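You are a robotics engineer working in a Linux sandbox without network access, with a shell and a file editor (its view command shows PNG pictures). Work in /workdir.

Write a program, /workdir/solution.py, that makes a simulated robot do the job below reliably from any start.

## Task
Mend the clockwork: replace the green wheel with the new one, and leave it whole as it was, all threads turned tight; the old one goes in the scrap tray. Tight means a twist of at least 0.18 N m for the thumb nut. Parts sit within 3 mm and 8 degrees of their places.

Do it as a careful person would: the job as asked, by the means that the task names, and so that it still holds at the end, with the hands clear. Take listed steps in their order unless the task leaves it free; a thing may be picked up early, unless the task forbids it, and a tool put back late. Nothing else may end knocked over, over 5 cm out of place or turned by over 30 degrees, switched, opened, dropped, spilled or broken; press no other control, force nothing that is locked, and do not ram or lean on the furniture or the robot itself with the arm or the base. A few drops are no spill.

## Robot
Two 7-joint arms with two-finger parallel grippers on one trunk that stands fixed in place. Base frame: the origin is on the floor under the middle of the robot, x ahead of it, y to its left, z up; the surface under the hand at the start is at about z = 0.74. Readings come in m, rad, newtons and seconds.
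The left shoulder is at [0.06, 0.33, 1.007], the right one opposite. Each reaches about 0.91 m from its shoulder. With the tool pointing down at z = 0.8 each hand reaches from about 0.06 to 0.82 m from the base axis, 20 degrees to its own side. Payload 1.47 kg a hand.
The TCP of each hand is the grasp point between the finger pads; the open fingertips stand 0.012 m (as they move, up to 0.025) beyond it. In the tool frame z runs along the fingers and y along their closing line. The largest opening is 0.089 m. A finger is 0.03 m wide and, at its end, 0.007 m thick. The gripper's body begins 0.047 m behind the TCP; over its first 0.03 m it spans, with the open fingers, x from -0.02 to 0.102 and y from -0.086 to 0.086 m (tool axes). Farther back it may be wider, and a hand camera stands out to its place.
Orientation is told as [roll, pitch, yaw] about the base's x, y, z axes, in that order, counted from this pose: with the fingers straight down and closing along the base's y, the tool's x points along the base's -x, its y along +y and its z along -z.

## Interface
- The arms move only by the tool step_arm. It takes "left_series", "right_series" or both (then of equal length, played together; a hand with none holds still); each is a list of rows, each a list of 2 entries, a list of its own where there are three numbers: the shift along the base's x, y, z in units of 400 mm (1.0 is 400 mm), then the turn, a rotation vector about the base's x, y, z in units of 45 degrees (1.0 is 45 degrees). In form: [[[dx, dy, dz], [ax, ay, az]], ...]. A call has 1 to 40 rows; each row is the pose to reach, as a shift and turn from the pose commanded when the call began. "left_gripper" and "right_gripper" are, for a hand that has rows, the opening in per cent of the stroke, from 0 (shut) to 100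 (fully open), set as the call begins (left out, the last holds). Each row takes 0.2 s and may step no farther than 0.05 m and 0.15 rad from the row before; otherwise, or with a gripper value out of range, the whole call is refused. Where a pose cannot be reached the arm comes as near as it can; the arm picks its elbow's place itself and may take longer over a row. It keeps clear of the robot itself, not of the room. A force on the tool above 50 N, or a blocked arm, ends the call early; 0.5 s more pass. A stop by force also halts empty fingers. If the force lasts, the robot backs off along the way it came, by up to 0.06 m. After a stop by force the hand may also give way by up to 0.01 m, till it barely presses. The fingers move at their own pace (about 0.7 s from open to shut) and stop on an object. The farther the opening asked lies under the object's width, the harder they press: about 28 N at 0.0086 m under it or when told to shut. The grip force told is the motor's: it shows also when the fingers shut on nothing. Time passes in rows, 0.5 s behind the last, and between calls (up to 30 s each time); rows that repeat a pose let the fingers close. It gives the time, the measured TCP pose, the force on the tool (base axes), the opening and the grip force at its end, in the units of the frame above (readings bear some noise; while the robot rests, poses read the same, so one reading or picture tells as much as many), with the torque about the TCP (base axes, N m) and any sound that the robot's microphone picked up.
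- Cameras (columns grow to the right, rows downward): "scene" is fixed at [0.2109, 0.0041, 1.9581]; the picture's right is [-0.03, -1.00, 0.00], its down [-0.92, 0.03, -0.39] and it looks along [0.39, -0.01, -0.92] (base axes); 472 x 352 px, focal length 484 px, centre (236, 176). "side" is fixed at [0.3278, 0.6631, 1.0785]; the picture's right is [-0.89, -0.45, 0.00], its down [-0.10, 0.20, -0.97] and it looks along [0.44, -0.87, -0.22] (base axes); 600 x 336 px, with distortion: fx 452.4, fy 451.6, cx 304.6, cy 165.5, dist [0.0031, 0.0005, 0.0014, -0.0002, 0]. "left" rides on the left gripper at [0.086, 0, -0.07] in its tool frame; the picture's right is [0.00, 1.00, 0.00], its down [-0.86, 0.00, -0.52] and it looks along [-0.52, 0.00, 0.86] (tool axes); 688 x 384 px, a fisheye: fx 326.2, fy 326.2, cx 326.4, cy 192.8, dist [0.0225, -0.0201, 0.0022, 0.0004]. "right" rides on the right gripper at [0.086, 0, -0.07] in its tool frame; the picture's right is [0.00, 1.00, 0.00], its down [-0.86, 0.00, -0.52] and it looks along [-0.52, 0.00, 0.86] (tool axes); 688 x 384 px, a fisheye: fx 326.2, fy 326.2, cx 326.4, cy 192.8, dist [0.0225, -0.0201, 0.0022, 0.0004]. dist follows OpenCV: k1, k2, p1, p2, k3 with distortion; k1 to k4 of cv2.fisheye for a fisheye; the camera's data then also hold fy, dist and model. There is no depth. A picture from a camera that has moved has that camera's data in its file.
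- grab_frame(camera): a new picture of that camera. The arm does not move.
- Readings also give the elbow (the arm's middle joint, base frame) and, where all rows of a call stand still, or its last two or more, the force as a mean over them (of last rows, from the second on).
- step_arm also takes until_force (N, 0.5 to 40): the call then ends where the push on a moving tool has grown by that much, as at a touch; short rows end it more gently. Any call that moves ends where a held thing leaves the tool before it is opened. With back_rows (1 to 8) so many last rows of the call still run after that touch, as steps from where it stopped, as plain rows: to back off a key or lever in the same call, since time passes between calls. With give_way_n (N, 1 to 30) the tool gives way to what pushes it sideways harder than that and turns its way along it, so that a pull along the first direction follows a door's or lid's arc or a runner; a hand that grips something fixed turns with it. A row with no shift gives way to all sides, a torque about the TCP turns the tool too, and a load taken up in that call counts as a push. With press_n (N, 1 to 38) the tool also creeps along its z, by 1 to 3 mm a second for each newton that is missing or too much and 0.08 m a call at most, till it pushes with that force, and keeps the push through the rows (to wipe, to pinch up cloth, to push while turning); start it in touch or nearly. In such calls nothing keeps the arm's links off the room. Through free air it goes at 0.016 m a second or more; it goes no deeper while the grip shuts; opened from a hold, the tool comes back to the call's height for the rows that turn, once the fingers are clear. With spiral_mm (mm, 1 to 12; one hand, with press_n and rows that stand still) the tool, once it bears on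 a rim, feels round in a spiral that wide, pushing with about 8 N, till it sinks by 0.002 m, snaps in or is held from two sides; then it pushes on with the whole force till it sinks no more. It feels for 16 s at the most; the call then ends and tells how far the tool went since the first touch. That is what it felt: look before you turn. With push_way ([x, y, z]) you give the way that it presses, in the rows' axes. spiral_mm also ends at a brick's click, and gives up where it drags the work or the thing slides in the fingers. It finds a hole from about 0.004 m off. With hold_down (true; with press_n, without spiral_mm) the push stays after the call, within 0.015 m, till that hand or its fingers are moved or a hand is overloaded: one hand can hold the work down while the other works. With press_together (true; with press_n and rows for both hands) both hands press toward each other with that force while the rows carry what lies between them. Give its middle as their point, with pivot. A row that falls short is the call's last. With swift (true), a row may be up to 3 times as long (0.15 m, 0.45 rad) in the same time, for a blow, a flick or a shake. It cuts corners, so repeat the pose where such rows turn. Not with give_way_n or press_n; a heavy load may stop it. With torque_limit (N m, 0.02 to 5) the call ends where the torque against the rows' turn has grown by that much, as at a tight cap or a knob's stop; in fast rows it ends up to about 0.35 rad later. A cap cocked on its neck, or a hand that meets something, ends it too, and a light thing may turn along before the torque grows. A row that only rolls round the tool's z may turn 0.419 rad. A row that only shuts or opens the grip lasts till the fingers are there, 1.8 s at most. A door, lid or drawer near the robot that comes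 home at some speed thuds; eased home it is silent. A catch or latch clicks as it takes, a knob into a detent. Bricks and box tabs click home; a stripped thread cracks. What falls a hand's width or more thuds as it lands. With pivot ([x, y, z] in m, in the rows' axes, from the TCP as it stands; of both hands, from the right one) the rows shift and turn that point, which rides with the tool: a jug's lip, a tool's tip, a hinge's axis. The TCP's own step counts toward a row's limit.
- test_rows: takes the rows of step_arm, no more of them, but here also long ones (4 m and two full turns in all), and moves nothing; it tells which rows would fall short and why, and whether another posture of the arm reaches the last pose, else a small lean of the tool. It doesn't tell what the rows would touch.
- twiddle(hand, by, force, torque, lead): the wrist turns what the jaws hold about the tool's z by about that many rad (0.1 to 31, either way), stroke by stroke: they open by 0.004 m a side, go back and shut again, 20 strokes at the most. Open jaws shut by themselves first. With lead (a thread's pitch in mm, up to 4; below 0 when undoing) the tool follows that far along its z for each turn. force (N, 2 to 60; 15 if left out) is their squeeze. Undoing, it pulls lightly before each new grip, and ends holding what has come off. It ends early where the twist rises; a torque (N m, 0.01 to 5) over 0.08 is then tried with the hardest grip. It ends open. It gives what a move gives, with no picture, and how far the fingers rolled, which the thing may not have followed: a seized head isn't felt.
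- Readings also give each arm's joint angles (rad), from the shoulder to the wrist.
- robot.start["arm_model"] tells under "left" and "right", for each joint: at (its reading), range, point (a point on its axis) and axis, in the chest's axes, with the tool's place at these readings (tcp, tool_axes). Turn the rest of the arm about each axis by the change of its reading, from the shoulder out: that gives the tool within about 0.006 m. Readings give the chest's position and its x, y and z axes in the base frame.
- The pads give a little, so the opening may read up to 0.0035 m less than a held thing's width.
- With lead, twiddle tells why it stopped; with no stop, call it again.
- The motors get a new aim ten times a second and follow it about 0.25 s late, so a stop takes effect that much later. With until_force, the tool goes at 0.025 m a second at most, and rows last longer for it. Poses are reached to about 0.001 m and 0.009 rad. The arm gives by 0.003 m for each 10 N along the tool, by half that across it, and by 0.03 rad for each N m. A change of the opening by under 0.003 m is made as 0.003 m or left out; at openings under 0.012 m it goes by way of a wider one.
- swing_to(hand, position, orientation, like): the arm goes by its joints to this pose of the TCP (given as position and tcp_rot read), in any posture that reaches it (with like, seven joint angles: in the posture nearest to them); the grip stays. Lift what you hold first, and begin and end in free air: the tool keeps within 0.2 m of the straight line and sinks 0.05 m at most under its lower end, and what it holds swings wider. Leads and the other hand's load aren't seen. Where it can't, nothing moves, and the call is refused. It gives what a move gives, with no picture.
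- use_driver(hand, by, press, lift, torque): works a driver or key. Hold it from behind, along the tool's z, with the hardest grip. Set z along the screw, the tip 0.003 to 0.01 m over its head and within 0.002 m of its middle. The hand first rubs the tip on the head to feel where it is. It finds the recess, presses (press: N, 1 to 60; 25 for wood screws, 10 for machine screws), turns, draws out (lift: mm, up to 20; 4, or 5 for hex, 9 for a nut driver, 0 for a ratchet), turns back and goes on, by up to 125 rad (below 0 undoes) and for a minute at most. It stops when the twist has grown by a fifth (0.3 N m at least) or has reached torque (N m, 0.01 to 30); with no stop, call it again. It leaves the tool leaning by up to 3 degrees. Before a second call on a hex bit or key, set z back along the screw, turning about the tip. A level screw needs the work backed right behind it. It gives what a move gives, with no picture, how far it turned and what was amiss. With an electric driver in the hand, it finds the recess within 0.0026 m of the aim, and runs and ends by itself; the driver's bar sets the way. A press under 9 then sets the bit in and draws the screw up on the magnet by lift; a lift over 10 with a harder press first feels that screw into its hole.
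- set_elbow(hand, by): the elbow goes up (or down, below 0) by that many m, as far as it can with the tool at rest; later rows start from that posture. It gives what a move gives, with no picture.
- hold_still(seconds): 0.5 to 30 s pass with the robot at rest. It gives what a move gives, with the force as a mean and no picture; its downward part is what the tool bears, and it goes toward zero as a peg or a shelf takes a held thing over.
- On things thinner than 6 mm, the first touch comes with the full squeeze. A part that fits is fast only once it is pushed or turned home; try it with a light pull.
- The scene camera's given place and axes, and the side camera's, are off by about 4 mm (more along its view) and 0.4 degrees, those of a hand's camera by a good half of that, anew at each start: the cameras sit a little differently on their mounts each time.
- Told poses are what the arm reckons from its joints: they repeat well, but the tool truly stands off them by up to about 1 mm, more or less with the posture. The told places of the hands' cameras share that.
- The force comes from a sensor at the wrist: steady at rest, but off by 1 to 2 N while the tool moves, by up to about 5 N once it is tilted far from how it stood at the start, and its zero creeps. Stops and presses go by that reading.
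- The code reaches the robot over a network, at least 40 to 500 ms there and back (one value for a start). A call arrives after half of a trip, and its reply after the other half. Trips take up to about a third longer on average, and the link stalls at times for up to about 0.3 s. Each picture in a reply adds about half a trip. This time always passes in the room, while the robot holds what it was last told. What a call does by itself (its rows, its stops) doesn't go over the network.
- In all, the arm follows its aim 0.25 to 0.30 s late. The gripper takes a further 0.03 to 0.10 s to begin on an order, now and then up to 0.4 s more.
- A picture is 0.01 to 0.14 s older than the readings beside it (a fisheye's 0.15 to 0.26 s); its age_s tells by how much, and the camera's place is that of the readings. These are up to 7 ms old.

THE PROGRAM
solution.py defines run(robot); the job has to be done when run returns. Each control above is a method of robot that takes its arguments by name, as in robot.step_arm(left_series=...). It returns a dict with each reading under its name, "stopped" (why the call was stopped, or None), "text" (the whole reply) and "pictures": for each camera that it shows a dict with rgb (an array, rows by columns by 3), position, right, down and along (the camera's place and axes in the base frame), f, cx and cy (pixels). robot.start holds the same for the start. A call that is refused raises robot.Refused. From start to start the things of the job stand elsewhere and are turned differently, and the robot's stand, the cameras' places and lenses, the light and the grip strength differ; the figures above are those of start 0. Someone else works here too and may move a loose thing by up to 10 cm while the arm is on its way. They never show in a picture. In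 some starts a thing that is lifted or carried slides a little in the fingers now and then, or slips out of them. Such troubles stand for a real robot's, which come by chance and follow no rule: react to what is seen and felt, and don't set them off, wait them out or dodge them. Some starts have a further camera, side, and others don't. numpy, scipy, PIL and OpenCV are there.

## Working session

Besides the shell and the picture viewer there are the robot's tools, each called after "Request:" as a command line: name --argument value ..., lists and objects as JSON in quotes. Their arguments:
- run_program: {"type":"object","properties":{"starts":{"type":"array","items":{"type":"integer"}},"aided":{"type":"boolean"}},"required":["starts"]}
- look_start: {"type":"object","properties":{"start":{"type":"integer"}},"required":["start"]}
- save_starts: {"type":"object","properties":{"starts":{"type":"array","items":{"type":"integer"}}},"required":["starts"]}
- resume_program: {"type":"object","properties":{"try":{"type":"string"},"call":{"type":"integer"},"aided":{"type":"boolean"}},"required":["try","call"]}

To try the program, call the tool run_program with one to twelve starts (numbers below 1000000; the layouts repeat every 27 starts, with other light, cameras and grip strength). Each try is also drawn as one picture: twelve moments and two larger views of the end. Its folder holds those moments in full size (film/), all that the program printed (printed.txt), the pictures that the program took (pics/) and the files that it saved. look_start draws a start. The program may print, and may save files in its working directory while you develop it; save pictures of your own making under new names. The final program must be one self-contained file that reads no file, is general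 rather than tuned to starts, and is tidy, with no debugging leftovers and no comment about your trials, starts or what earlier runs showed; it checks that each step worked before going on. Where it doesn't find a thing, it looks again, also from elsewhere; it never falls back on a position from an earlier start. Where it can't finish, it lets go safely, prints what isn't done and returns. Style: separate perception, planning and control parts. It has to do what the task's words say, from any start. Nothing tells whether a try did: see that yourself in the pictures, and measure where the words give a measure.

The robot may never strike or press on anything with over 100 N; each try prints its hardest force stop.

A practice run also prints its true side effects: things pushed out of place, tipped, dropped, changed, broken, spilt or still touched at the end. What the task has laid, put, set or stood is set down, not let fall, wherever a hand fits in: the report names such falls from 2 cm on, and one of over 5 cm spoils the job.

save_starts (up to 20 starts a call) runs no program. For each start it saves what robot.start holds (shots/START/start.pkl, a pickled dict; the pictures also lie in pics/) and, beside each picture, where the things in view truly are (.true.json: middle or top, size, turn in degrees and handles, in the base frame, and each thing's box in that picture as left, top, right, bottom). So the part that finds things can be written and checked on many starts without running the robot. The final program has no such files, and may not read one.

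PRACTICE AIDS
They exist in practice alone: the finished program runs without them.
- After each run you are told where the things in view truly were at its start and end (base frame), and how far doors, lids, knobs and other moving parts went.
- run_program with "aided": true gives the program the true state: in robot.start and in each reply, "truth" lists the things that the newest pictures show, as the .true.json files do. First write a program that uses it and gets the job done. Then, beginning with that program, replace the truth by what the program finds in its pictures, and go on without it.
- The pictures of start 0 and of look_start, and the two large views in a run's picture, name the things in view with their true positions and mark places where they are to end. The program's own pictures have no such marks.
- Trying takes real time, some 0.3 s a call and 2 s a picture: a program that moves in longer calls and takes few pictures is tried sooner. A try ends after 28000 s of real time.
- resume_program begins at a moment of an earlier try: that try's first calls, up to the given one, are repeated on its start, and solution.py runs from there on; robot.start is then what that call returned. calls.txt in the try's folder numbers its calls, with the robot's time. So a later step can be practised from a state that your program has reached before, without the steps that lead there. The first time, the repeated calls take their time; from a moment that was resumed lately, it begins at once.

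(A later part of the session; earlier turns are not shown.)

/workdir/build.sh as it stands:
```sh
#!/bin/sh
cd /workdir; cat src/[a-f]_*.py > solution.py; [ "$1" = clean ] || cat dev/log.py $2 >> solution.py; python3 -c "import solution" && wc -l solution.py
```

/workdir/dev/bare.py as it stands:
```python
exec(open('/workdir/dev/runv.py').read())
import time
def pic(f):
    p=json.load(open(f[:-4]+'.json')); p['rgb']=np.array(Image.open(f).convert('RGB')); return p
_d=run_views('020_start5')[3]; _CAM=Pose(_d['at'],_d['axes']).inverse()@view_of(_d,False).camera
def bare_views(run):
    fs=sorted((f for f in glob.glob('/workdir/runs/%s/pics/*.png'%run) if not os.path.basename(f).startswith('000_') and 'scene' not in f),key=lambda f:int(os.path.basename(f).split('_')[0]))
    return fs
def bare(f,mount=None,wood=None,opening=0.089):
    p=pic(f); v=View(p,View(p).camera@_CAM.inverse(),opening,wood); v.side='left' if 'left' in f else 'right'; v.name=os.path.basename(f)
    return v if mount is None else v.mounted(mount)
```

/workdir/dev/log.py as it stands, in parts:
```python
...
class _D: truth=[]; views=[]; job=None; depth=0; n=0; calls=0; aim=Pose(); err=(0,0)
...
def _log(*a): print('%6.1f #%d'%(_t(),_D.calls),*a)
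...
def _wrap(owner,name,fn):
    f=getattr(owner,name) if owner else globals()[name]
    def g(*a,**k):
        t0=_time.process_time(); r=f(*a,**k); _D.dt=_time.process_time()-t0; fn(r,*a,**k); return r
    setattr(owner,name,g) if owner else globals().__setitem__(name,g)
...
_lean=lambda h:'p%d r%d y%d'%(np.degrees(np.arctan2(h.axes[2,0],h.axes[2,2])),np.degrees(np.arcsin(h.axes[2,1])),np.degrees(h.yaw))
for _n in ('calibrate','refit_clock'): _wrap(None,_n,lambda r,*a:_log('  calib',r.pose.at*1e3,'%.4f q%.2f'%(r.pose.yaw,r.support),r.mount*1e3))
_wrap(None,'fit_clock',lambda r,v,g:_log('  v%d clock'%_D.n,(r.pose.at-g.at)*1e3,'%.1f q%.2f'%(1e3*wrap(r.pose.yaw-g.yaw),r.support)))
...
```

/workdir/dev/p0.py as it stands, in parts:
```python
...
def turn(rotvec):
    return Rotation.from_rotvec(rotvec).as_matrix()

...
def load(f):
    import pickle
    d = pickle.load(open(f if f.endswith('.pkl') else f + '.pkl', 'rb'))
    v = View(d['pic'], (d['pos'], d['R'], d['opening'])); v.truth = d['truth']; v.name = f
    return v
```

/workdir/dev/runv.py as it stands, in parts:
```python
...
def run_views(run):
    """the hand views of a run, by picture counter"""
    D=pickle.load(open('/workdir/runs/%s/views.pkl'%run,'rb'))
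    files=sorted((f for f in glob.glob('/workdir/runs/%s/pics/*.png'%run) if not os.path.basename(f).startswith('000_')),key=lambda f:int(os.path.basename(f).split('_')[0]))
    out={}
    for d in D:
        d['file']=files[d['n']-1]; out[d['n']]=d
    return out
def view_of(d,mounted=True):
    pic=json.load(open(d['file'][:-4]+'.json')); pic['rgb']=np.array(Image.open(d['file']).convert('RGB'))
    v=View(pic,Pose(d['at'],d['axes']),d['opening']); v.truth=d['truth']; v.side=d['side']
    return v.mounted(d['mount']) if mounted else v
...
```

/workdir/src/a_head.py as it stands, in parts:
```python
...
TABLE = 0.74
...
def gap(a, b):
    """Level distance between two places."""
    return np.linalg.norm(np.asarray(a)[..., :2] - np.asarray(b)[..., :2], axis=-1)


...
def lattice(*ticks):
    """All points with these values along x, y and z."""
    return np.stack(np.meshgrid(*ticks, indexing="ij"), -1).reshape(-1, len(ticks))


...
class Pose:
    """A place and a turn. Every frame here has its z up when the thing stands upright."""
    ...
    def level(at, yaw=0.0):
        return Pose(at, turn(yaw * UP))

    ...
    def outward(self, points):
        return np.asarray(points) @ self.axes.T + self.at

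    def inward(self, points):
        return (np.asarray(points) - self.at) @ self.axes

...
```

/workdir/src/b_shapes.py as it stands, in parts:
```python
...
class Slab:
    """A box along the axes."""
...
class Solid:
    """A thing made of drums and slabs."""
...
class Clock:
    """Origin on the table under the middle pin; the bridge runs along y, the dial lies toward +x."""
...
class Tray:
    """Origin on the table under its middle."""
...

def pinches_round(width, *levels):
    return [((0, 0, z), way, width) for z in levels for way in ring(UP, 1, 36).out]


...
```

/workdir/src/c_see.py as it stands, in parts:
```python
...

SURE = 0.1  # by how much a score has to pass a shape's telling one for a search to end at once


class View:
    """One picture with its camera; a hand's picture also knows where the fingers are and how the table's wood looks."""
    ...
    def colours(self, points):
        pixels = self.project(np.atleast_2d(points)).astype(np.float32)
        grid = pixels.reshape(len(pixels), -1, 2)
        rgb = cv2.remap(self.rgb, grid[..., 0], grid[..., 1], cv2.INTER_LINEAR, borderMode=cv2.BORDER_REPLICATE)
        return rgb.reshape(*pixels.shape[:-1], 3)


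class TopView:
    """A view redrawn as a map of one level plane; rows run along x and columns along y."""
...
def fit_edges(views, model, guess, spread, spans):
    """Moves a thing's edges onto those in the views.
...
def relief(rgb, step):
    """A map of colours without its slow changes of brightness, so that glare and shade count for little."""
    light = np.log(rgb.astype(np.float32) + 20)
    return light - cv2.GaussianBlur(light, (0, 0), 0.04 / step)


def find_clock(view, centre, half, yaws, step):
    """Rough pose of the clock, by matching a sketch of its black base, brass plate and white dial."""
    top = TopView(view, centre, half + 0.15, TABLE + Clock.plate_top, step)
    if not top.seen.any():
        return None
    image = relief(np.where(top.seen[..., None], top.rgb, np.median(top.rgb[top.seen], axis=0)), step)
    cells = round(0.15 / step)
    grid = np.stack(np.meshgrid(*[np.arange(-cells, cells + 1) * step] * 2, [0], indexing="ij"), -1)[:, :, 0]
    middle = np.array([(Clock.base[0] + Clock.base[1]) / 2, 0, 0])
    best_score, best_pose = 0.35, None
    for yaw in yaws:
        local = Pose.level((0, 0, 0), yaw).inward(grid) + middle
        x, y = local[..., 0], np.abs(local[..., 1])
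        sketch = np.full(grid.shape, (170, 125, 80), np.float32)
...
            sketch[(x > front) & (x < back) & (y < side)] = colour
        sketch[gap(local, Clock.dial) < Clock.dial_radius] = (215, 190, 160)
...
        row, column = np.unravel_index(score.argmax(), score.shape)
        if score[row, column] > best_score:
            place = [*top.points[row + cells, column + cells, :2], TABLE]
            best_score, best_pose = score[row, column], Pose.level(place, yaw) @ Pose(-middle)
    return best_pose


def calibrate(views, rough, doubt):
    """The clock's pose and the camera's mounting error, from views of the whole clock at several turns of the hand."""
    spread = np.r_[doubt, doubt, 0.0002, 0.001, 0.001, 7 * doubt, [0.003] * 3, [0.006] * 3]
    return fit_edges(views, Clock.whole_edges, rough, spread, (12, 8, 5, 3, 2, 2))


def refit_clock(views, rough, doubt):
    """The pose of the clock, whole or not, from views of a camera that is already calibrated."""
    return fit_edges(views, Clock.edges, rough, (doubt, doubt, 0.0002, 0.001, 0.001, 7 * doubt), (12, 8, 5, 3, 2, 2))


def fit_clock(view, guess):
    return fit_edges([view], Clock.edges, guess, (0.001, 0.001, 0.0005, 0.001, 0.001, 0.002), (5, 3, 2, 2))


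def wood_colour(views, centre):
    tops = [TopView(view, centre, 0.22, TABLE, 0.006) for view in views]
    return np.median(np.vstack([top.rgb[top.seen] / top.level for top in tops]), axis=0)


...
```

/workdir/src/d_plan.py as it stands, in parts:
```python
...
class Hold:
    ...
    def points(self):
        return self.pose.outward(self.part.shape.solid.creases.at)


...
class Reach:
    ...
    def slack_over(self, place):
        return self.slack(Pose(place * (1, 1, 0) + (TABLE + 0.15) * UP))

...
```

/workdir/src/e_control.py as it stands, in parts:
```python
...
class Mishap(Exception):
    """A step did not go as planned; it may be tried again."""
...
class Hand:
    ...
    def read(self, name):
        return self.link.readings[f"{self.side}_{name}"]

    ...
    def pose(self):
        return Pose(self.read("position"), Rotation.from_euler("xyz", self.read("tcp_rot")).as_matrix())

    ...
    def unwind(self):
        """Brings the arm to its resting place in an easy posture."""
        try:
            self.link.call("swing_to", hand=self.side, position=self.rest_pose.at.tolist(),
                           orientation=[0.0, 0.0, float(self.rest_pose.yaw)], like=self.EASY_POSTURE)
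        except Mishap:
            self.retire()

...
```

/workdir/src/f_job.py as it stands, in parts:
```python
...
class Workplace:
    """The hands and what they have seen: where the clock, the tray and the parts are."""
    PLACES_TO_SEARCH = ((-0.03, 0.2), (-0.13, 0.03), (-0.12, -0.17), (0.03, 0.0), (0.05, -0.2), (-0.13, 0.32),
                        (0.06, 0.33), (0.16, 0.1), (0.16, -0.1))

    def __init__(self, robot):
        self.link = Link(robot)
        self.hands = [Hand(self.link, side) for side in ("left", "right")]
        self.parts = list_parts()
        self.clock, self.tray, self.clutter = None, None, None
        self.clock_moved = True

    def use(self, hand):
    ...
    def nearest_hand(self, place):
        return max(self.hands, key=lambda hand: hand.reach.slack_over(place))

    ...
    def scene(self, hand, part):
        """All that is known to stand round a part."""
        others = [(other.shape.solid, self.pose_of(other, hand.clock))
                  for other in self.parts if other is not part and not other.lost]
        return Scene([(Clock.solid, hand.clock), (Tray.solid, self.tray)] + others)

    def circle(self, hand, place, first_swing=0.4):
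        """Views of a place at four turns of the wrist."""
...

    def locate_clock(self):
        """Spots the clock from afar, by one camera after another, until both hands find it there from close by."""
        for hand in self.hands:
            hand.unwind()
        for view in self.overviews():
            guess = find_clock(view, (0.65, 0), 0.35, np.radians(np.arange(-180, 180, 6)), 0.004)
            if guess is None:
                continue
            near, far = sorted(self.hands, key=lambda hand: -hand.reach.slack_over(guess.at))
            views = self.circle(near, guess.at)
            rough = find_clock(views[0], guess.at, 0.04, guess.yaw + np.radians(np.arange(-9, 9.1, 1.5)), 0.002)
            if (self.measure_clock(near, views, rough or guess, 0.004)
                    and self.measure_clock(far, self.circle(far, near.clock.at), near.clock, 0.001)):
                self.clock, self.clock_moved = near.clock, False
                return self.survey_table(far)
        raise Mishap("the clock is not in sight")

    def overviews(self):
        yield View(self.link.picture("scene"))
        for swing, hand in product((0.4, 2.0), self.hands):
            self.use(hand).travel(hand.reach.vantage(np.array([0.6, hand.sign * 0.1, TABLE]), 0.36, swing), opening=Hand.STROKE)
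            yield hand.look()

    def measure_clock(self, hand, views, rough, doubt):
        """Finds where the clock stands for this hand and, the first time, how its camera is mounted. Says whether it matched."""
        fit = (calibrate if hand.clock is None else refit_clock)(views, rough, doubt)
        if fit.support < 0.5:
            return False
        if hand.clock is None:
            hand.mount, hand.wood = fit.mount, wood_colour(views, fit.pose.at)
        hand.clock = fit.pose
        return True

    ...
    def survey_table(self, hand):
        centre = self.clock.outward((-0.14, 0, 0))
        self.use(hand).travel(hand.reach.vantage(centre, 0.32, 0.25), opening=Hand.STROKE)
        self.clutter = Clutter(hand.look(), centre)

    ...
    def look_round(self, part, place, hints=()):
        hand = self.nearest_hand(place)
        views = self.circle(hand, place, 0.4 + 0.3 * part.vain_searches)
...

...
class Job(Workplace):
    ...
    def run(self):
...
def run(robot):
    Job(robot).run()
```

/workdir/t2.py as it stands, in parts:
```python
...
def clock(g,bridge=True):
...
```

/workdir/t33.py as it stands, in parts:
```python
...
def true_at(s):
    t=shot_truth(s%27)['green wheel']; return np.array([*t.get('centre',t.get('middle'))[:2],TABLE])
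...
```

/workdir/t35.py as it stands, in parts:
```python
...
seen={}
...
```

View /workdir/shots/2055/pics/000_side.png

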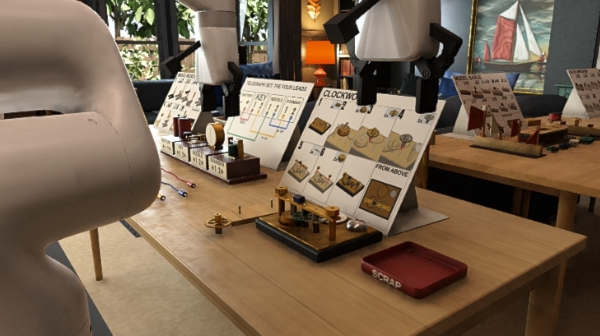

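```bash
cd /workdir && sed -i "s/_d=run_views('020_start5')\[3\]/_d=run_views('025_start19')[3]/" dev/bare.py && timeout 570 python3 t35.py
```

```text
{'name': 'clock leaflet', 'centre': [0.797, 0.065, 0.873], 'size': [0.42, 0.193, 0.265], 'yaw': -93.0, 'tilt': 0, 'foot_top_z': [0.74, 1.005]}
[(242, 110, -93, 3), (253, 56, -85, 4), (265, -17, -97, 21), (268, 5, -97, 23), (271, -32, -90, 13), (275, -91, -100, 18), (278, 77, -82, 5), (286, 96, -76, 25), (292, 6, -106, 9), (292, 115, -80, 6), (293, -81, -103, 16), (294, 23, -79, 17), (305, 1, -98, 24), (308, -65, -87, 15), (309, 24, -101, 12), (310, -68, -91, 14), (310, 127, -92, 20), (313, 58, -92, 2), (315, 74, -97, 19), (316, 46, -92, 1), (319, 40, -82, 26), (323, -13, -89, 8), (323, 45, -84, 7), (324, -10, -91, 22), (334, -83, -93, 0), (334, 24, -94, 11), (345, 2, -90, 10)]
1007 l roughs [1, 3, None, 3] | [6, 6, 1, 0] 0.1s | [6, 6, 6, 5] 0.1s
1007 r roughs [None, None, None, None] | [6, 5, 1, 0] 0.1s | [6, 6, 6, 5] 0.1s
1009 l roughs [1, 1, None, 1] | [6, 6, 0, 0] 0.1s | [6, 6, 6, 5] 0.1s
1009 r roughs [4, 4, None, 1] | [6, 6, 0, 0] 0.1s | [6, 6, 6, 5] 0.1s
18 l roughs [4, 3, None, 5] | [6, 6, 1, 0] 0.1s | [6, 6, 6, 5] 0.1s
18 r roughs [3, 3, 3, 1] | [6, 6, 0, 0] 0.1s | [6, 6, 6, 4] 0.1s
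19 l roughs [9, 5, None, 7] | [6, 4, 1, 0] 0.1s | [6, 6, 6, 2] 0.1s
19 r roughs [5, 5, None, 5] | [6, 6, 1, 0] 0.1s | [6, 6, 6, 4] 0.1s
2027 l roughs [1, 1, None, 1] | [6, 6, 1, 0] 0.1s | [6, 6, 6, 5] 0.1s
2027 r roughs [3, 5, None, 5] | [6, 4, 1, 0] 0.1s | [6, 6, 6, 4] 0.1s
2046 l roughs [None, None, None, None] | [6, 6, 1, 0] 0.1s | [6, 6, 6, 5] 0.1s
2046 r roughs [None, None, None, None] | [6, 6, 2, 0] 0.1s | [6, 6, 6, 4] 0.1s
2048 l roughs [5, 2, None, 3] | [6, 6, 1, 0] 0.1s | [6, 6, 6, 4] 0.1s
2048 r roughs [1, 1, 1, 3] | [6, 6, 0, 0] 0.1s | [6, 6, 6, 6] 0.1s
2055 l roughs [1, None, None, 4] | [6, 6, 1, 0] 0.1s | [6, 6, 6, 5] 0.1s
2055 r roughs [5, 7, None, 2] | [6, 6, 1, 0] 0.1s | [6, 6, 6, 5] 0.1s
```

```bash
cd /workdir && python3 - <<'E'
def sub(f,a,b):
    s=open(f).read(); assert s.count(a)==1,(f,a,s.count(a)); open(f,'w').write(s.replace(a,b))
sub('src/b_shapes.py','''def pinches_round(''','''class Leaflet:
    """The board that leans back behind the clock. Origin in the middle of its foot; x runs into it."""
    lean = 0.46
    solid = Solid(Slab((0, -0.22, 0), (0.2, 0.22, 0.3)))


def pinches_round(''')
s=open('src/c_see.py').read()
a=s.index("def calibrate("); b=s.index("def fit_clock(")
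s=s[:a]+'''def calibrate(views, rough, doubt):
    """The clock's pose and the camera's mounting error, from views of the whole clock at several turns of the hand."""
    spread = np.r_[doubt, doubt, 0.0002, 0.001, 0.001, 7 * doubt, [0.003] * 3, [0.006] * 3]
    return fit_edges(views, Clock.whole_edges, rough, spread, WIDE_SPANS)


def refit_clock(views, rough, doubt):
    """The pose of the clock, whole or not, from views of a camera that is already calibrated."""
    return fit_edges(views, Clock.edges, rough, (doubt, doubt, 0.0002, 0.001, 0.001, 7 * doubt), WIDE_SPANS)


'''+s[b:]
s=s.replace("to end at once\n","to end at once\nWIDE_SPANS = (20, 16, 12, 8, 8, 5, 3, 2, 2)\n",1)
s=s.replace('''def wood_colour(''','''def find_leaflet(view, clock):
    """The pose of the leaflet, by the line at which the table's wood gives way to its pale paper."""
    tried = lattice(np.arange(0.12, 0.3, 0.004), np.arange(-0.14, 0.141, 0.02), np.radians(np.arange(-20, 21, 2)))
    feet = [clock @ Pose.level((x, y, 0), yaw) for x, y, yaw in tried]
    probes = lattice((-0.012, -0.004, 0.004, 0.012), np.linspace(-0.2, 0.2, 21), [0])
    rgb = view.colours(np.array([foot.outward(probes) for foot in feet])) + 20
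    paler = np.log(rgb[..., 2] ** 2 / rgb[..., 0]) @ np.sign(probes[:, 0])
    return feet[paler.argmax()] @ Pose(axes=turn((0, Leaflet.lean, 0)))


def wood_colour(''',1)
a=s.index("def find_clock("); b=s.index("def calibrate(")
s=s[:a]+'''def find_clock(view):
    """Rough pose of the clock in front of the robot, by matching a sketch of its black base, brass plate and white dial."""
    step, cells = 0.004, 38
    top = TopView(view, (0.65, 0), 0.5, TABLE + Clock.plate_top, step)
    if not top.seen.any():
        return None
    image = relief(np.where(top.seen[..., None], top.rgb, np.median(top.rgb[top.seen], axis=0)), step)
    grid = np.stack(np.meshgrid(*[np.arange(-cells, cells + 1) * step] * 2, [0], indexing="ij"), -1)[:, :, 0]
    middle = np.array([(Clock.base[0] + Clock.base[1]) / 2, 0, 0])
    best_score, best_pose = 0.35, None
    for yaw in np.radians(np.arange(-180, 180, 6)):
        local = Pose.level((0, 0, 0), yaw).inward(grid) + middle
        x, y = local[..., 0], np.abs(local[..., 1])
        sketch = np.full(grid.shape, (170, 125, 80), np.float32)
        for (front, back, side), colour in ((Clock.base, (25, 20, 18)), (Clock.plate, (170, 115, 35))):
            sketch[(x > front) & (x < back) & (y < side)] = colour
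        sketch[gap(local, Clock.dial) < Clock.dial_radius] = (215, 190, 160)
        score = cv2.matchTemplate(image, relief(cv2.GaussianBlur(sketch, (0, 0), 0.8), step), cv2.TM_CCOEFF_NORMED)
        row, column = np.unravel_index(score.argmax(), score.shape)
        if score[row, column] > best_score:
            place = [*top.points[row + cells, column + cells, :2], TABLE]
            best_score, best_pose = score[row, column], Pose.level(place, yaw) @ Pose(-middle)
    return best_pose


'''+s[b:]
open('src/c_see.py','w').write(s)

s=open('src/f_job.py').read()
a=s.index("    def locate_clock(self):"); b=s.index("    def overviews(self")
s=s[:a]+'''    def locate_clock(self):
        """Spots the clock from afar, by one camera after another, until both hands find it there from close by."""
        for hand in self.hands:
            hand.unwind()
        for view in self.overviews():
            guess = find_clock(view)
            if guess is None:
                continue
            near, far = sorted(self.hands, key=lambda hand: -hand.reach.slack_over(guess.at))
            roughs = [guess @ Pose.level((x, y, 0), yaw) for x, y, yaw in lattice(*[(0, -0.016, 0.016)] * 2, (-0.03, 0.03))]
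            if self.measure_clock(near, roughs, 0.004) and self.measure_clock(far, [near.clock], 0.001):
                self.clock, self.leaflet = near.clock, find_leaflet(view, near.clock)
                self.survey_table(far)
                self.clock_moved = False
                return
        raise Mishap("the clock is not in sight")

'''+s[b:]
open('src/f_job.py','w').write(s)
sub('src/f_job.py',"def measure_clock(self, hand, views, rough, doubt):","def measure_clock(self, hand, roughs, doubt):")
sub('src/f_job.py','''        fit = (calibrate if hand.clock is None else refit_clock)(views, rough, doubt)
        if fit.support < 0.5:''','''        views, fitter = self.circle(hand, roughs[0].at), calibrate if hand.clock is None else refit_clock
        fit = max((fitter(views, rough, doubt) for rough in roughs), key=lambda fit: fit.support)
        if fit.support < 0.6:''')
sub('src/f_job.py',"self.clock, self.tray, self.clutter = None, None, None","self.clock = self.leaflet = self.tray = self.clutter = None")
sub('src/f_job.py',"(Tray.solid, self.tray)] + others)","(Leaflet.solid, self.leaflet), (Tray.solid, self.tray)] + others)")
sub('src/f_job.py','''(0.06, 0.33), (0.16, 0.1), (0.16, -0.1))
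''','''(0.06, 0.33), (0.08, 0.14), (0.08, -0.08))
    FREE_AIR = (-0.22, -0.35, 0), (0.08, 0.36, 0)  # the corners of the area round the clock over which a hand may circle
''')
sub('src/f_job.py','''        hand = self.nearest_hand(place)
        views = self.circle(hand, place, 0.4 + 0.3 * part.vain_searches)
''','''        post = self.clock.outward(np.clip(self.clock.inward(place), *self.FREE_AIR))
        hand = self.nearest_hand(post)
        views = self.circle(hand, post, 0.4 + 0.3 * part.vain_searches)
''')
s=open('dev/log.py').read()
s=s.replace("for _n in ('calibrate','refit_clock'): _wrap(None,_n,lambda r,*a:_log('  calib',r.pose.at*1e3,'%.4f q%.2f'%(r.pose.yaw,r.support),r.mount*1e3))",
"""_mc=Workplace.measure_clock
def _mc2(j,h,*a):
    _D.best=0; r=_mc(j,h,*a); _log('  calib',r,h.clock and h.clock.at*1e3,'%.4f q%.2f'%(h.clock.yaw if r else 0,_D.best),h.mount*1e3); return r
Workplace.measure_clock=_mc2""")
open('dev/log.py','w').write(s)
E
./build.sh clean; python3 dev/unused.py
cat > t36.py <<'E'
exec(open('t35.py').read().split('print(seen[3])')[0])
def work(sf):
    s,f=sf; v=View(pic(f)); t=true_at(s); t0=time.time(); c=find_clock(v); t1=time.time(); L=find_leaflet(v,Pose(t)); T=seen[s%27]
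    foot=Pose.level([*T['centre'][:2],TABLE],np.radians(T['yaw']+90))@Pose((-0.0965,0,0)); e=foot.inward(L.at)
    return [s,1e3*gap(c.at,t),abs(np.degrees(c.yaw)),1e3*e[0],1e3*e[1],np.degrees(np.arctan2(-L.axes[0,1],L.axes[1,1])-foot.yaw),t1-t0,time.time()-t1]
def work2(run):
    V=run_views(run); ns=sorted(V); g=Pose(*pickle.load(open('runs/%s/guess.pkl'%run,'rb'))); t=true_at(int(run.split('start')[1])); out=run
    roughs = [g @ Pose.level((x, y, 0), yaw) for x, y, yaw in lattice(*[(0, -0.016, 0.016)] * 2, (-0.03, 0.03))]
    for k in (4,8):
        vs=[view_of(V[n],False) for n in ns[k:k+4]]; fits=[calibrate(vs,r,0.004) for r in roughs]; b=max(fits,key=lambda f:f.support)
        good=[f for f in fits if f.support>0.8]; bad=[f.support for f in fits if gap(f.pose.at,b.pose.at)>0.001]
        out+=' | q%.2f err %s n%d spread %.2f worst wrong %.2f'%(b.support,(b.pose.at-t)[:2]*1e3,len(good),1e3*max(gap(f.pose.at,b.pose.at) for f in good),max(bad,default=0))
    return out
with Pool(2) as P:
    R=np.array(P.map(work,F)); print(len(R),'\n',R.min(0),'\n',R.max(0)); print(R[(abs(R[:,3])>10)|(abs(R[:,4])>40)|(abs(R[:,5])>3)])
    for s in P.imap(work2,[r[5:] for r in sorted(glob.glob('runs/025_*'))]): print(s)
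E
timeout 570 python3 t36.py
```

```text
1837 solution.py
never read: []
unused in flanks 231 {'eye'}
unused in edges 385 {'eye'}
long lines []
['        print(f"Not done: {left}." if left else "The clockwork is mended.")', '            print(f"Could not {label} yet: {mishap}.")']
87 
 [  0.     1.41   0.   -15.29 -35.66  -1.     0.33   0.23] 
 [2059.     19.24    0.     18.41   95.42    1.      0.44    0.34]
[[2031.     13.04    0.     18.41   17.83    0.      0.36    0.24]
 [   5.     15.56    0.    -10.83   -2.08    0.      0.37    0.28]
 [2052.      8.6     0.     10.51  -21.53    1.      0.37    0.24]
 [  17.     13.93    0.     10.53   13.66   -1.      0.38    0.3 ]
 [   9.     13.04    0.     16.02   -9.55    0.      0.35    0.24]
 [2036.      9.9     0.     13.98   -9.78    0.      0.41    0.3 ]
 [2047.      5.1     0.     11.34    8.52    1.      0.37    0.24]
 [2004.      7.07    0.     11.     -1.17    0.      0.37    0.24]
 [2046.     19.24    0.    -15.29  -16.75   -1.      0.4     0.29]
 [   0.      5.83    0.     13.46   -1.35    1.      0.42    0.25]
 [2016.      4.24    0.     -1.56   95.42    0.      0.39    0.27]
 [2021.      7.62    0.     11.42    3.66   -1.      0.37    0.24]]
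025_start1007 | q0.96 err [0.03 0.47] n5 spread 0.03 worst wrong 0.43 | q0.94 err [0.03 1.92] n5 spread 0.63 worst wrong 0.53
025_start1009 | q0.95 err [ 0.64 -0.03] n7 spread 0.04 worst wrong 0.43 | q0.93 err [ 0.44 -0.09] n6 spread 0.05 worst wrong 0.38
025_start18 | q0.98 err [ 0.31 -0.15] n8 spread 0.04 worst wrong 0.25 | q0.94 err [-0.13  0.29] n8 spread 0.04 worst wrong 0.25
025_start19 | q0.94 err [-0.53 -0.52] n7 spread 0.02 worst wrong 0.37 | q0.95 err [-0.3  -0.87] n9 spread 0.13 worst wrong 0.42
025_start2027 | q0.98 err [ 0.   -0.72] n9 spread 0.01 worst wrong 0.28 | q0.94 err [-0.06  0.61] n7 spread 0.01 worst wrong 0.40
025_start2046 | q0.90 err [-0.19  0.41] n5 spread 0.04 worst wrong 0.40 | q0.94 err [-1.54  0.62] n4 spread 0.04 worst wrong 0.28
025_start2048 | q0.98 err [0.17 0.18] n8 spread 0.02 worst wrong 0.49 | q0.95 err [0.29 0.02] n9 spread 0.01 worst wrong 0.42
025_start2055 | q0.93 err [-0.15  0.21] n8 spread 0.03 worst wrong 0.43 | q0.94 err [0.55 0.55] n7 spread 0.03 worst wrong 0.37
```

```bash
cd /workdir && ls && cat build.sh && wc -l src/* solution.py && python3 dev/unused.py
```

```text
build.sh
dev
guess.pkl
m1.png
m2.png
m3.png
mont.py
pics
poses.pkl
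rep.sh
runs
shots
solution.py
src
src_old
src_v2
src_v3
start0
t1.py
t10.py
t11.py
t12.py
t13.py
t14.py
t15.py
t16.py
t17.py
t18.py
t19.py
t2.py
t20.py
t21.py
t22.py
t23.py
t24.py
t25.py
t26.py
t27.py
t28.py
t29.py
t3.py
t30.py
t31.py
t32.py
t33.py
t34.py
t35.py
t36.py
t4.py
t5.py
t6.py
t7.py
t8.py
t9.py
tab.py
tab2.py
#!/bin/sh
cd /workdir; cat src/[a-f]_*.py > solution.py; [ "$1" = clean ] || cat dev/log.py $2 >> solution.py; python3 -c "import solution" && wc -l solution.py
   126 src/a_head.py
   297 src/b_shapes.py
   277 src/c_see.py
   149 src/c_solid.py
   300 src/d_plan.py
   197 src/e_control.py
   491 src/f_job.py
  1837 solution.py
  3674 total
never read: []
unused in flanks 231 {'eye'}
unused in edges 385 {'eye'}
long lines []
['        print(f"Not done: {left}." if left else "The clockwork is mended.")', '            print(f"Could not {label} yet: {mishap}.")']
```

```bash
cd /workdir && cat src/f_job*
```

```text
# ======================================================================== the job

class Workplace:
    """The hands and what they have seen: where the clock, the tray and the parts are."""
    PLACES_TO_SEARCH = ((-0.03, 0.2), (-0.13, 0.03), (-0.12, -0.17), (0.03, 0.0), (0.05, -0.2), (-0.13, 0.32),
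                        (0.06, 0.33), (0.08, 0.14), (0.08, -0.08))
    FREE_AIR = (-0.22, -0.35, 0), (0.08, 0.36, 0)  # the corners of the area round the clock over which a hand may circle

    def __init__(self, robot):
        self.link = Link(robot)
        self.hands = [Hand(self.link, side) for side in ("left", "right")]
        self.parts = list_parts()
        self.clock = self.leaflet = self.tray = self.clutter = None
        self.clock_moved = True

    def use(self, hand):
        for other in self.hands:
            if other is not hand:
                other.retire()
        return hand

    def nearest_hand(self, place):
        return max(self.hands, key=lambda hand: hand.reach.slack_over(place))

    def pose_of(self, part, clock=None):
        return (clock or self.clock) @ part.seat if part.seated else part.pose

    def scene(self, hand, part):
        """All that is known to stand round a part."""
        others = [(other.shape.solid, self.pose_of(other, hand.clock))
                  for other in self.parts if other is not part and not other.lost]
        return Scene([(Clock.solid, hand.clock), (Leaflet.solid, self.leaflet), (Tray.solid, self.tray)] + others)

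    def circle(self, hand, place, first_swing=0.4):
        """Views of a place at four turns of the wrist."""
        views = []
        for swing in first_swing + 1.5 * np.arange(4):
            post = Pose.level(place, hand.sign * swing).at_height(TABLE + 0.15)
            self.use(hand).travel(hand.reach.drawn_in(post), opening=Hand.STROKE)
            views.append(hand.look())
        return views

    # ---------------------------------------------------------------- the clock

    def locate_clock(self):
        """Spots the clock from afar, by one camera after another, until both hands find it there from close by."""
        for hand in self.hands:
            hand.unwind()
        for view in self.overviews():
            guess = find_clock(view)
            if guess is None:
                continue
            near, far = sorted(self.hands, key=lambda hand: -hand.reach.slack_over(guess.at))
            roughs = [guess @ Pose.level((x, y, 0), yaw) for x, y, yaw in lattice(*[(0, -0.016, 0.016)] * 2, (-0.03, 0.03))]
            if self.measure_clock(near, roughs, 0.004) and self.measure_clock(far, [near.clock], 0.001):
                self.clock, self.leaflet = near.clock, find_leaflet(view, near.clock)
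                self.survey_table(far)
                self.clock_moved = False
                return
        raise Mishap("the clock is not in sight")

    def overviews(self):
        yield View(self.link.picture("scene"))
        for swing, hand in product((0.4, 2.0), self.hands):
            self.use(hand).travel(hand.reach.vantage(np.array([0.6, hand.sign * 0.1, TABLE]), 0.36, swing), opening=Hand.STROKE)
            yield hand.look()

    def measure_clock(self, hand, roughs, doubt):
        """Finds where the clock stands for this hand and, the first time, how its camera is mounted. Says whether it matched."""
        views, fitter = self.circle(hand, roughs[0].at), calibrate if hand.clock is None else refit_clock
        fit = max((fitter(views, rough, doubt) for rough in roughs), key=lambda fit: fit.support)
        if fit.support < 0.6:
            return False
        if hand.clock is None:
            hand.mount, hand.wood = fit.mount, wood_colour(views, fit.pose.at)
        hand.clock = fit.pose
        return True

    def seat_of(self, hand, part, view=None):
        """The part's seat, as the view shows it; for a round part, turned so that the fingers close across the bridge."""
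        clock = hand.clock
        if view is not None:
            fit = fit_clock(view, clock)
            self.clock_moved = fit.support < 0.45 or gap(fit.pose.at, clock.at) > 0.002
            if self.clock_moved:
                raise Mishap("the clock is not where it was")
            clock = fit.pose
        return facing(part.shape, clock @ part.seat, clock.yaw + hand.sign * np.pi / 2)

    # ---------------------------------------------------------------- the tray and the table

    def locate_tray(self):
        """Finds the tray from high over where it seems to be, or else over the whole work area. Gives the view."""
        first = self.tray or find_tray(View(self.link.picture("scene")), self.clock.at, 0.35)
        places = sorted((self.clock.outward((x, y, 0)) for x, y in self.PLACES_TO_SEARCH), key=lambda place: place[1])
        for swing, place in product((0.5, 2.0), ([] if first is None else [first.at]) + places):
            hand = self.use(self.nearest_hand(place))
            hand.travel(hand.reach.vantage(place, 0.3, swing), opening=Hand.STROKE)
            view = hand.look()
            tray = find_tray(view, place, 0.2)
            if tray is not None:
                self.tray = tray
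                return view
        raise Mishap("the scrap tray is not in sight")

    def survey_table(self, hand):
        centre = self.clock.outward((-0.14, 0, 0))
        self.use(hand).travel(hand.reach.vantage(centre, 0.32, 0.25), opening=Hand.STROKE)
        self.clutter = Clutter(hand.look(), centre)

    # ---------------------------------------------------------------- the parts

    def locate(self, part):
        """Finds a part however it lies: round its last place first, then over the whole work area."""
        shape, best = part.shape, Sighting(part.shape.telling)
        places = [self.clock.outward((x, y, 0)) for x, y in self.PLACES_TO_SEARCH]
        if part.pose is not None:
            places = [part.pose.at] + sorted(places, key=lambda place: gap(place, part.pose.at))
        for place in places:
            sighting = self.look_round(part, place)
            if sighting.score > shape.telling - 0.05 and gap(sighting.pose.at, place) > 0.05:
                sighting = self.look_round(part, sighting.pose.at, [sighting.pose])
            best = max(best, sighting)
            if best.score > shape.telling + SURE:
                break
        if best.pose is None:
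            part.vain_searches += 1
            raise Mishap(f"the {part.name} is not in sight")
        hand, upright = self.nearest_hand(best.pose.at), standing_pose(shape, best.pose)
        part.pose, part.seated = upright or best.pose, is_on(hand.clock @ part.seat, shape, best.pose)
        part.standing = upright is not None and plan_grip(hand.reach, part, self.scene(hand, part)) is not None
        part.lost = part.done = False

    def look_round(self, part, place, hints=()):
        post = self.clock.outward(np.clip(self.clock.inward(place), *self.FREE_AIR))
        hand = self.nearest_hand(post)
        views = self.circle(hand, post, 0.4 + 0.3 * part.vain_searches)
        return find_part(views, self.scene(hand, part), part.shape, hand.clock @ part.seat, place, part.doubt_at, hints)

    def confirm(self, hand, part):
        """Looks whether a loose part is where it is thought to be, and sharpens the pose of one that stands."""
        view, shape = hand.look(), part.shape
        seen = (fit_standing(view, shape, part.pose) if part.standing else fit_lying([view], shape, part.pose)).pose
        if not still_there(view, self.scene(hand, part), shape, seen, part.pose):
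            part.note_miss()
            raise Mishap(f"the {part.name} is not where it was")
        if part.standing:
            part.pose = facing(shape, seen.at_height(part.pose.at[2]), 0)

    def check_load(self, hand):
        """Measures how the part sits in the fingers, and gives the view."""
        view, hold = hand.look(), hand.hold
        guess, shape = hand.pose @ hold.gripped, hold.part.shape
        fit = fit_held(view, shape, guess) if hold.regular else fit_lying([view], shape, guess)
        if fit.support > 0.45:
            hold.pose = hand.pose.inverse() @ fit.pose
        return view


class Job(Workplace):
    """Takes the clock apart down to the green wheel and builds it up again.

    Each step is chosen from how things stand. A part counts as lost from when a hand goes for it
    until it has been seen in its new place, so a step that fails is followed by a search.
    """
    TIGHT = 0.3
    MOST_STEPS, MOST_MISHAPS, MOST_SEARCHES = 90, 16, 3

    def __init__(self, robot):
        super().__init__(robot)
        left_nut, right_nut, bridge, steel, self.green, new = self.parts
        self.assembly = (new, steel, bridge, left_nut, right_nut)
        self.inspected = False

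    def steps_left(self):
        """What remains to be done, the next step first."""
        parts, green = self.parts, self.green
        steps = [(self.clock_moved, "find the clock", self.locate_clock),
                 (self.tray is None, "find the scrap tray", self.locate_tray)]
        steps += [(part.lost, f"find the {part.name}", self.locate, part) for part in parts]
        steps += [(part.fallen, f"stand the {part.name} up", self.rescue, part) for part in parts]
        steps += [(green.seated and part.seated, f"take off the {part.name}", self.lay_aside, part)
                  for part in parts if part is not green]
        steps += [(not green.done, "put the green wheel in the scrap tray", self.scrap, green)]
        steps += [(not part.done, f"fit the {part.name}", self.install, part) for part in self.assembly]
        steps += [(not self.inspected, "see that the green wheel is still in the scrap tray", self.inspect)]
        return [step for is_due, *step in steps if is_due]

    def run(self):
        mishaps = 0
        for _ in range(self.MOST_STEPS):
            hopeless = mishaps == self.MOST_MISHAPS or any(part.vain_searches == self.MOST_SEARCHES for part in self.parts)
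            if hopeless or not self.steps_left():
                break
            if not self.attempt(*self.steps_left()[0]):
                mishaps += 1
                self.recover()
        for hand in self.hands:
            self.attempt(f"clear the {hand.side} hand", hand.retire)
        left = "; ".join(step[0] for step in self.steps_left())
        print(f"Not done: {left}." if left else "The clockwork is mended.")

    def attempt(self, label, step, *arguments):
        try:
            step(*arguments)
        except (Mishap, ValueError) as mishap:
            print(f"Could not {label} yet: {mishap}.")
            return False
        return True

    def recover(self):
        """Empties the hands safely and takes them to their resting places."""
        for hand in sorted(self.hands, key=lambda hand: hand.pose.at[2]):
            for _ in range(3):
                if self.attempt(f"empty the {hand.side} hand", self.unload, hand):
                    break
            for action in (hand.let_go, hand.withdraw, hand.retire, hand.unwind):
                self.attempt(f"clear the {hand.side} hand", action)

    def unload(self, hand):
        """Stands the load on the table, unless it is on its pin or caught."""
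        hand.glide(rest=3)
        if hand.hold is not None and not hand.hold.part.seated:
            z = hand.carrying_height(hand.pose.axes)
            if hand.pose.at[2] > z - 0.002 or not hand.feel_to(z, 5):
                self.park(hand, [hand])

    # ---------------------------------------------------------------- taking

    def take(self, hand, part):
        part.lost, part.done, part.pose = True, False, self.pose_of(part)
        (self.take_off if part.seated else self.take_standing)(self.use(hand), part)

    def take_standing(self, hand, part):
        shape, expected = part.shape, part.pose
        grip = plan_grip(hand.reach, part, self.scene(hand, part))
        if grip is None:
            raise Mishap(f"there is no room round the {part.name}")
        hand.travel(hand.reach.drawn_in(grip.shifted(0.06 * UP)), opening=shape.width + 2 * FINGER_ROOM)
        self.confirm(hand, part)
        grip = grip_for(shape, part.pose, grip.yaw + (0 if shape.round else wrap(part.pose.yaw - expected.yaw)))
        self.grip_loose(hand, part, Grasp(grip, shape.width), True)
        if hand.feel(0.03 * UP, 10):
            raise Mishap(f"the {part.name} is caught")
        part.failed_grasps.clear()

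    def grip_loose(self, hand, part, grasp, regular):
        """Grips a loose part; where that fails, the grasp and the place are trusted less from then on."""
        part.failed_grasps.append(grasp.hand)
        part.note_miss()
        hand.hold = hand.close_on(part, grasp, regular)
        part.missed_at.clear()

    def grip_seated(self, hand, part):
        """Grips a part that is on its pin or studs. Gives the hold and the seat."""
        shape, yaw = part.shape, hand.clock.yaw + hand.sign * np.pi / 2
        hand.travel(grip_for(shape, self.seat_of(hand, part), yaw).shifted(0.05 * UP), opening=shape.width + 2 * FINGER_ROOM)
        view = hand.look()
        seat = self.seat_of(hand, part, view)
        rise = rise_on_pin(view, shape, seat) or 0.0
        part.pose = seat.shifted(rise * UP if rise > 0.002 else 0)
        return hand.close_on(part, Grasp(grip_for(shape, part.pose, yaw), shape.width)), seat

    def take_off(self, hand, part):
        hold, seat = self.grip_seated(hand, part)
        if part.shape is Nut:
            self.unscrew(hand, part, part.pose.at[2] - seat.at[2])
        hand.hold = hold
        if hand.feel_to(seat.at[2] - hold.pose.at[2] + part.shape.travel + 0.007, 10):
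            raise Mishap(f"the {part.name} is caught")
        part.seated = False

    def fetch(self, part, goal):
        """Gets a part into a hand that reaches the goal, by way of the table where no hand reaches both places."""
        source = self.pose_of(part).at

        def slack(hand):
            return min(hand.reach.slack_over(place) for place in (source, goal))

        hand = max(self.hands, key=slack)
        if slack(hand) < ENOUGH_SLACK:
            hand = self.nearest_hand(goal)
            if hand.reach.slack_over(source) < ENOUGH_SLACK and hand is not self.nearest_hand(source):
                self.lay_aside(part, [hand])
        self.take(hand, part)
        return hand

    # ---------------------------------------------------------------- setting down

    def set_down(self, hand, goal):
        """Lowers the load onto the table or the tray with the hand about in that pose, lets go and backs out."""
        hold = hand.hold
        part, pose, doubt = hold.part, goal @ hold.pose, 0.01 if hold.regular else 0.02
        hand.travel(hand.reach.drawn_in(goal.at_height(max(hand.carrying_height(goal.axes), goal.at[2] + 0.045))))
        if hold.regular:
            self.check_load(hand)
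            goal = pose @ hold.pose.inverse()
        hand.move(goal.shifted((0.035 + doubt) * UP))
        landed = hand.feel_to(goal.at[2] + 0.006, 3) or hand.feel_to(goal.at[2] - doubt, 2, stride=0.0015)
        if not landed or hand.pose.at[2] > goal.at[2] + doubt:
            self.clutter.forbid(pose.at)
            raise Mishap(f"the {part.name} found no footing")
        part.pose = (hand.pose @ hold.pose).at_height(pose.at[2])
        hand.open_for(hold.width)
        hand.feel(0.02 * hand.pose.axes[:, 2], 8)
        hand.move(hand.reach.drawn_in(hand.pose.shifted(0.04 * hand.pose.axes[:, 2])), stride=0.015, rest=2)

    def park(self, hand, hands):
        """Puts the load on a free spot that all of these hands reach."""
        hold = hand.hold
        part, reaches = hold.part, [other.reach for other in hands]
        goal = plan_parking(hold, hand.pose, self.clock, reaches, self.clutter, self.scene(hand, part))
        if goal is None:
            raise Mishap(f"there is no free spot for the {part.name}")
        self.set_down(hand, goal)
        part.standing = hold.regular and part.pose.tilt < 0.1
        if part.standing:
            part.pose = facing(part.shape, part.pose, 0).at_height(TABLE + part.shape.height)
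            self.confirm(hand, part)
            part.lost = False

    # ---------------------------------------------------------------- the steps

    def lay_aside(self, part, next_hands=()):
        hand = self.nearest_hand(self.pose_of(part).at)
        self.survey_table(hand)
        self.take(hand, part)
        self.park(hand, [hand, *next_hands])

    def rescue(self, part):
        """Picks up a fallen or hemmed-in part and puts it down in the open, as near to upright as the wrist allows."""
        plans = [(*plan_rescue(hand.reach, part, self.scene(hand, part)), hand) for hand in self.hands]
        _, grasp, hand = min(plans, key=lambda plan: plan[0] + 0.3 * (plan[2] is not self.nearest_hand(part.pose.at)))
        if grasp is None:
            return self.make_room(part)
        self.survey_table(hand)
        part.lost = True
        part.failed_grasps.append(grasp.hand)
        hand.travel(hand.reach.drawn_in(backed_off(grasp.hand).shifted(0.03 * UP)), opening=grasp.width + 2 * grasp.room)
        hand.move(backed_off(grasp.hand), rest=2)
        self.confirm(hand, part)
        self.grip_loose(hand, part, grasp, False)
        way = plan_exit(part.shape, part.pose, grasp, self.scene(hand, part))
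        if hand.feel(0.03 * way, 5, 0.002) or hand.feel_to(max(hand.carrying_height(hand.pose.axes), hand.pose.at[2] + 0.005), 5):
            raise Mishap(f"the {part.name} is caught")
        part.failed_grasps.clear()
        self.check_load(hand)
        self.park(hand, [hand])
        hand.retire()
        hand.unwind()

    def make_room(self, part):
        """Takes away the nearest neighbour of a part that the fingers cannot get at."""
        if part is self.green and gap(part.pose.at, self.tray.at) < Tray.side / 2:
            part.done = True
            return

        def distance(other):
            return other.shape.solid.distance(self.pose_of(other).inward(part.pose.at))

        part.lost = True
        neighbours = [other for other in self.parts
                      if other is not part and (other.seated or other.standing) and distance(other) < 0.06]
        if not neighbours:
            raise Mishap(f"the fingers cannot get at the {part.name}")
        nearest = min(neighbours, key=distance)
        self.lay_aside(next(other for other in self.parts if other.seated) if nearest.seated else nearest)

    def scrap(self, part):
        self.locate_tray()
        hand = self.fetch(part, self.tray.at)
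        for _ in range(3):
            expected, goal = self.tray, plan_scrapping(hand.reach, self.tray, hand.hold)
            hand.travel(hand.reach.drawn_in(goal.upright().at_height(hand.carrying_height())))
            tray = find_tray(hand.look(), expected.at, 0.12)
            if tray is None:
                raise Mishap("the scrap tray is not where it was")
            self.tray = tray
            if gap(tray.at, expected.at) < 0.015:
                break
        self.set_down(hand, plan_scrapping(hand.reach, self.tray, hand.hold))
        if not green_in(hand.look(), self.tray):
            raise Mishap("the green wheel does not show in the tray")
        part.lost, part.standing, part.done = False, False, True

    def install(self, part):
        seat = self.clock @ part.seat
        if part.seated:
            hand, part.lost, part.pose = self.use(self.nearest_hand(seat.at)), True, seat
        else:
            hand = self.fetch(part, seat.at)
            self.thread_on(hand, part)
        if part.shape is Nut:
            self.screw_down(hand, part)
        self.check_seated(hand, part)
        part.lost, part.done = False, True

    def inspect(self):
        if not green_in(self.locate_tray(), self.tray):
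            self.green.lost, self.green.done = True, False
            raise Mishap("the green wheel does not show in the tray")
        self.inspected = True

    # ---------------------------------------------------------------- pins and threads

    def check_seated(self, hand, part):
        hand.travel(grip_for(part.shape, self.seat_of(hand, part), hand.clock.yaw + hand.sign * np.pi / 2).shifted(0.05 * UP))
        view = hand.look()
        rise = rise_on_pin(view, part.shape, self.seat_of(hand, part, view))
        if rise is not None and rise > 0.002:
            self.take_off(hand, part)
        if rise is None or rise > 0.002:
            raise Mishap(f"the {part.name} is not down on its seat")

    def thread_on(self, hand, part):
        """Lowers the load over its pin or studs as far as it goes, and lets go."""
        shape, hold = part.shape, hand.hold
        entry = shape.travel * UP
        hand.travel((self.seat_of(hand, part) @ hold.pose.inverse()).shifted(entry + 0.007 * UP))
        for offset in search_pattern(0.0009):
            view = self.check_load(hand)
            if hold.pose.tilt > 0.12:
                raise Mishap(f"the {part.name} has tipped in the fingers")
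            seat = self.seat_of(hand, part, view)
            goal = (seat @ hold.pose.inverse()).shifted(offset)
            hand.settle(goal.shifted(entry + 0.0025 * UP))
            top = goal.at[2] + shape.travel
            hand.feel_to(top - 0.0035, 2, stride=0.001)
            if hand.pose.at[2] < top - 0.002:
                break
            hand.glide((top + 0.003 - hand.pose.at[2]) * UP, rest=2)
        else:
            raise Mishap(f"the {part.name} does not go over its pin")
        part.seated, part.pose = True, seat
        if shape is Nut:
            hand.feel_to(goal.at[2] + Nut.thread - 0.002, 2, stride=0.001)
            hand.hold = None
            return
        self.ease_home(hand, goal, 0.08 if shape.round else 0.004)
        hand.open_for(shape.width)
        hand.feel(0.02 * UP, 5)

    def ease_home(self, hand, goal, play):
        """Slides a threaded part down, working it to and fro where teeth or pins hold it up."""
        for k, nudge in enumerate(search_pattern(0.0006)[2:]):
            if hand.pose.at[2] < goal.at[2] + 0.007 or not hand.feel_to(goal.at[2] + 0.006, 3, stride=0.003):
                hand.feel_to(goal.at[2] - 0.003, 3, stride=0.001)
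            if hand.pose.at[2] < goal.at[2] + 0.0018:
                return
            hand.settle(goal.nudged([*nudge, 0, 0, play * (-1) ** k]).at_height(hand.pose.at[2] + 0.0015))

    def regrip_wound_back(self, hand, part, way):
        """Lets go of a nut, rolls the wrist back against the way of turning, and grips again."""
        hand.open_for(Nut.width)
        hand.roll(hand.room_to_roll(-way))
        hand.shut_on(part, Nut.width)

    def unscrew(self, hand, part, risen):
        """Turns a nut until a light pull takes it off its thread."""
        while risen < Nut.thread + 0.004:
            angle = hand.room_to_roll(1)
            lead = Nut.pitch * angle / (2 * np.pi)
            hand.roll(angle, lead)
            risen += lead
            if risen > Nut.thread + 0.0006:
                z = hand.pose.at[2]
                if not hand.feel(0.004 * UP, 4, 0.001):
                    return
                hand.glide((z - hand.pose.at[2]) * UP)
            self.regrip_wound_back(hand, part, 1)
        raise Mishap(f"the {part.name} does not come off")

    def screw_down(self, hand, part):
        """Runs a nut down its thread and tightens it."""
        lowest = grip_for(Nut, self.seat_of(hand, part), 0).at[2] - 0.002
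        if not hand.holds(Nut.width):
            self.grip_seated(hand, part)
        for _ in range(10):
            angle = hand.room_to_roll(-1)
            if hand.roll(angle, Nut.pitch * angle / (2 * np.pi), torque_limit=0.1) or hand.pose.at[2] < lowest:
                break
            self.regrip_wound_back(hand, part, -1)
        hand.open_for(Nut.width)
        hand.roll(hand.swing_toward(hand.sign * np.pi))
        if not any(hand.twist_tight(self.TIGHT) for _ in range(3)):
            raise Mishap(f"the {part.name} does not get tight")
        hand.feel(0.02 * UP, 5)


def run(robot):
    Job(robot).run()
```

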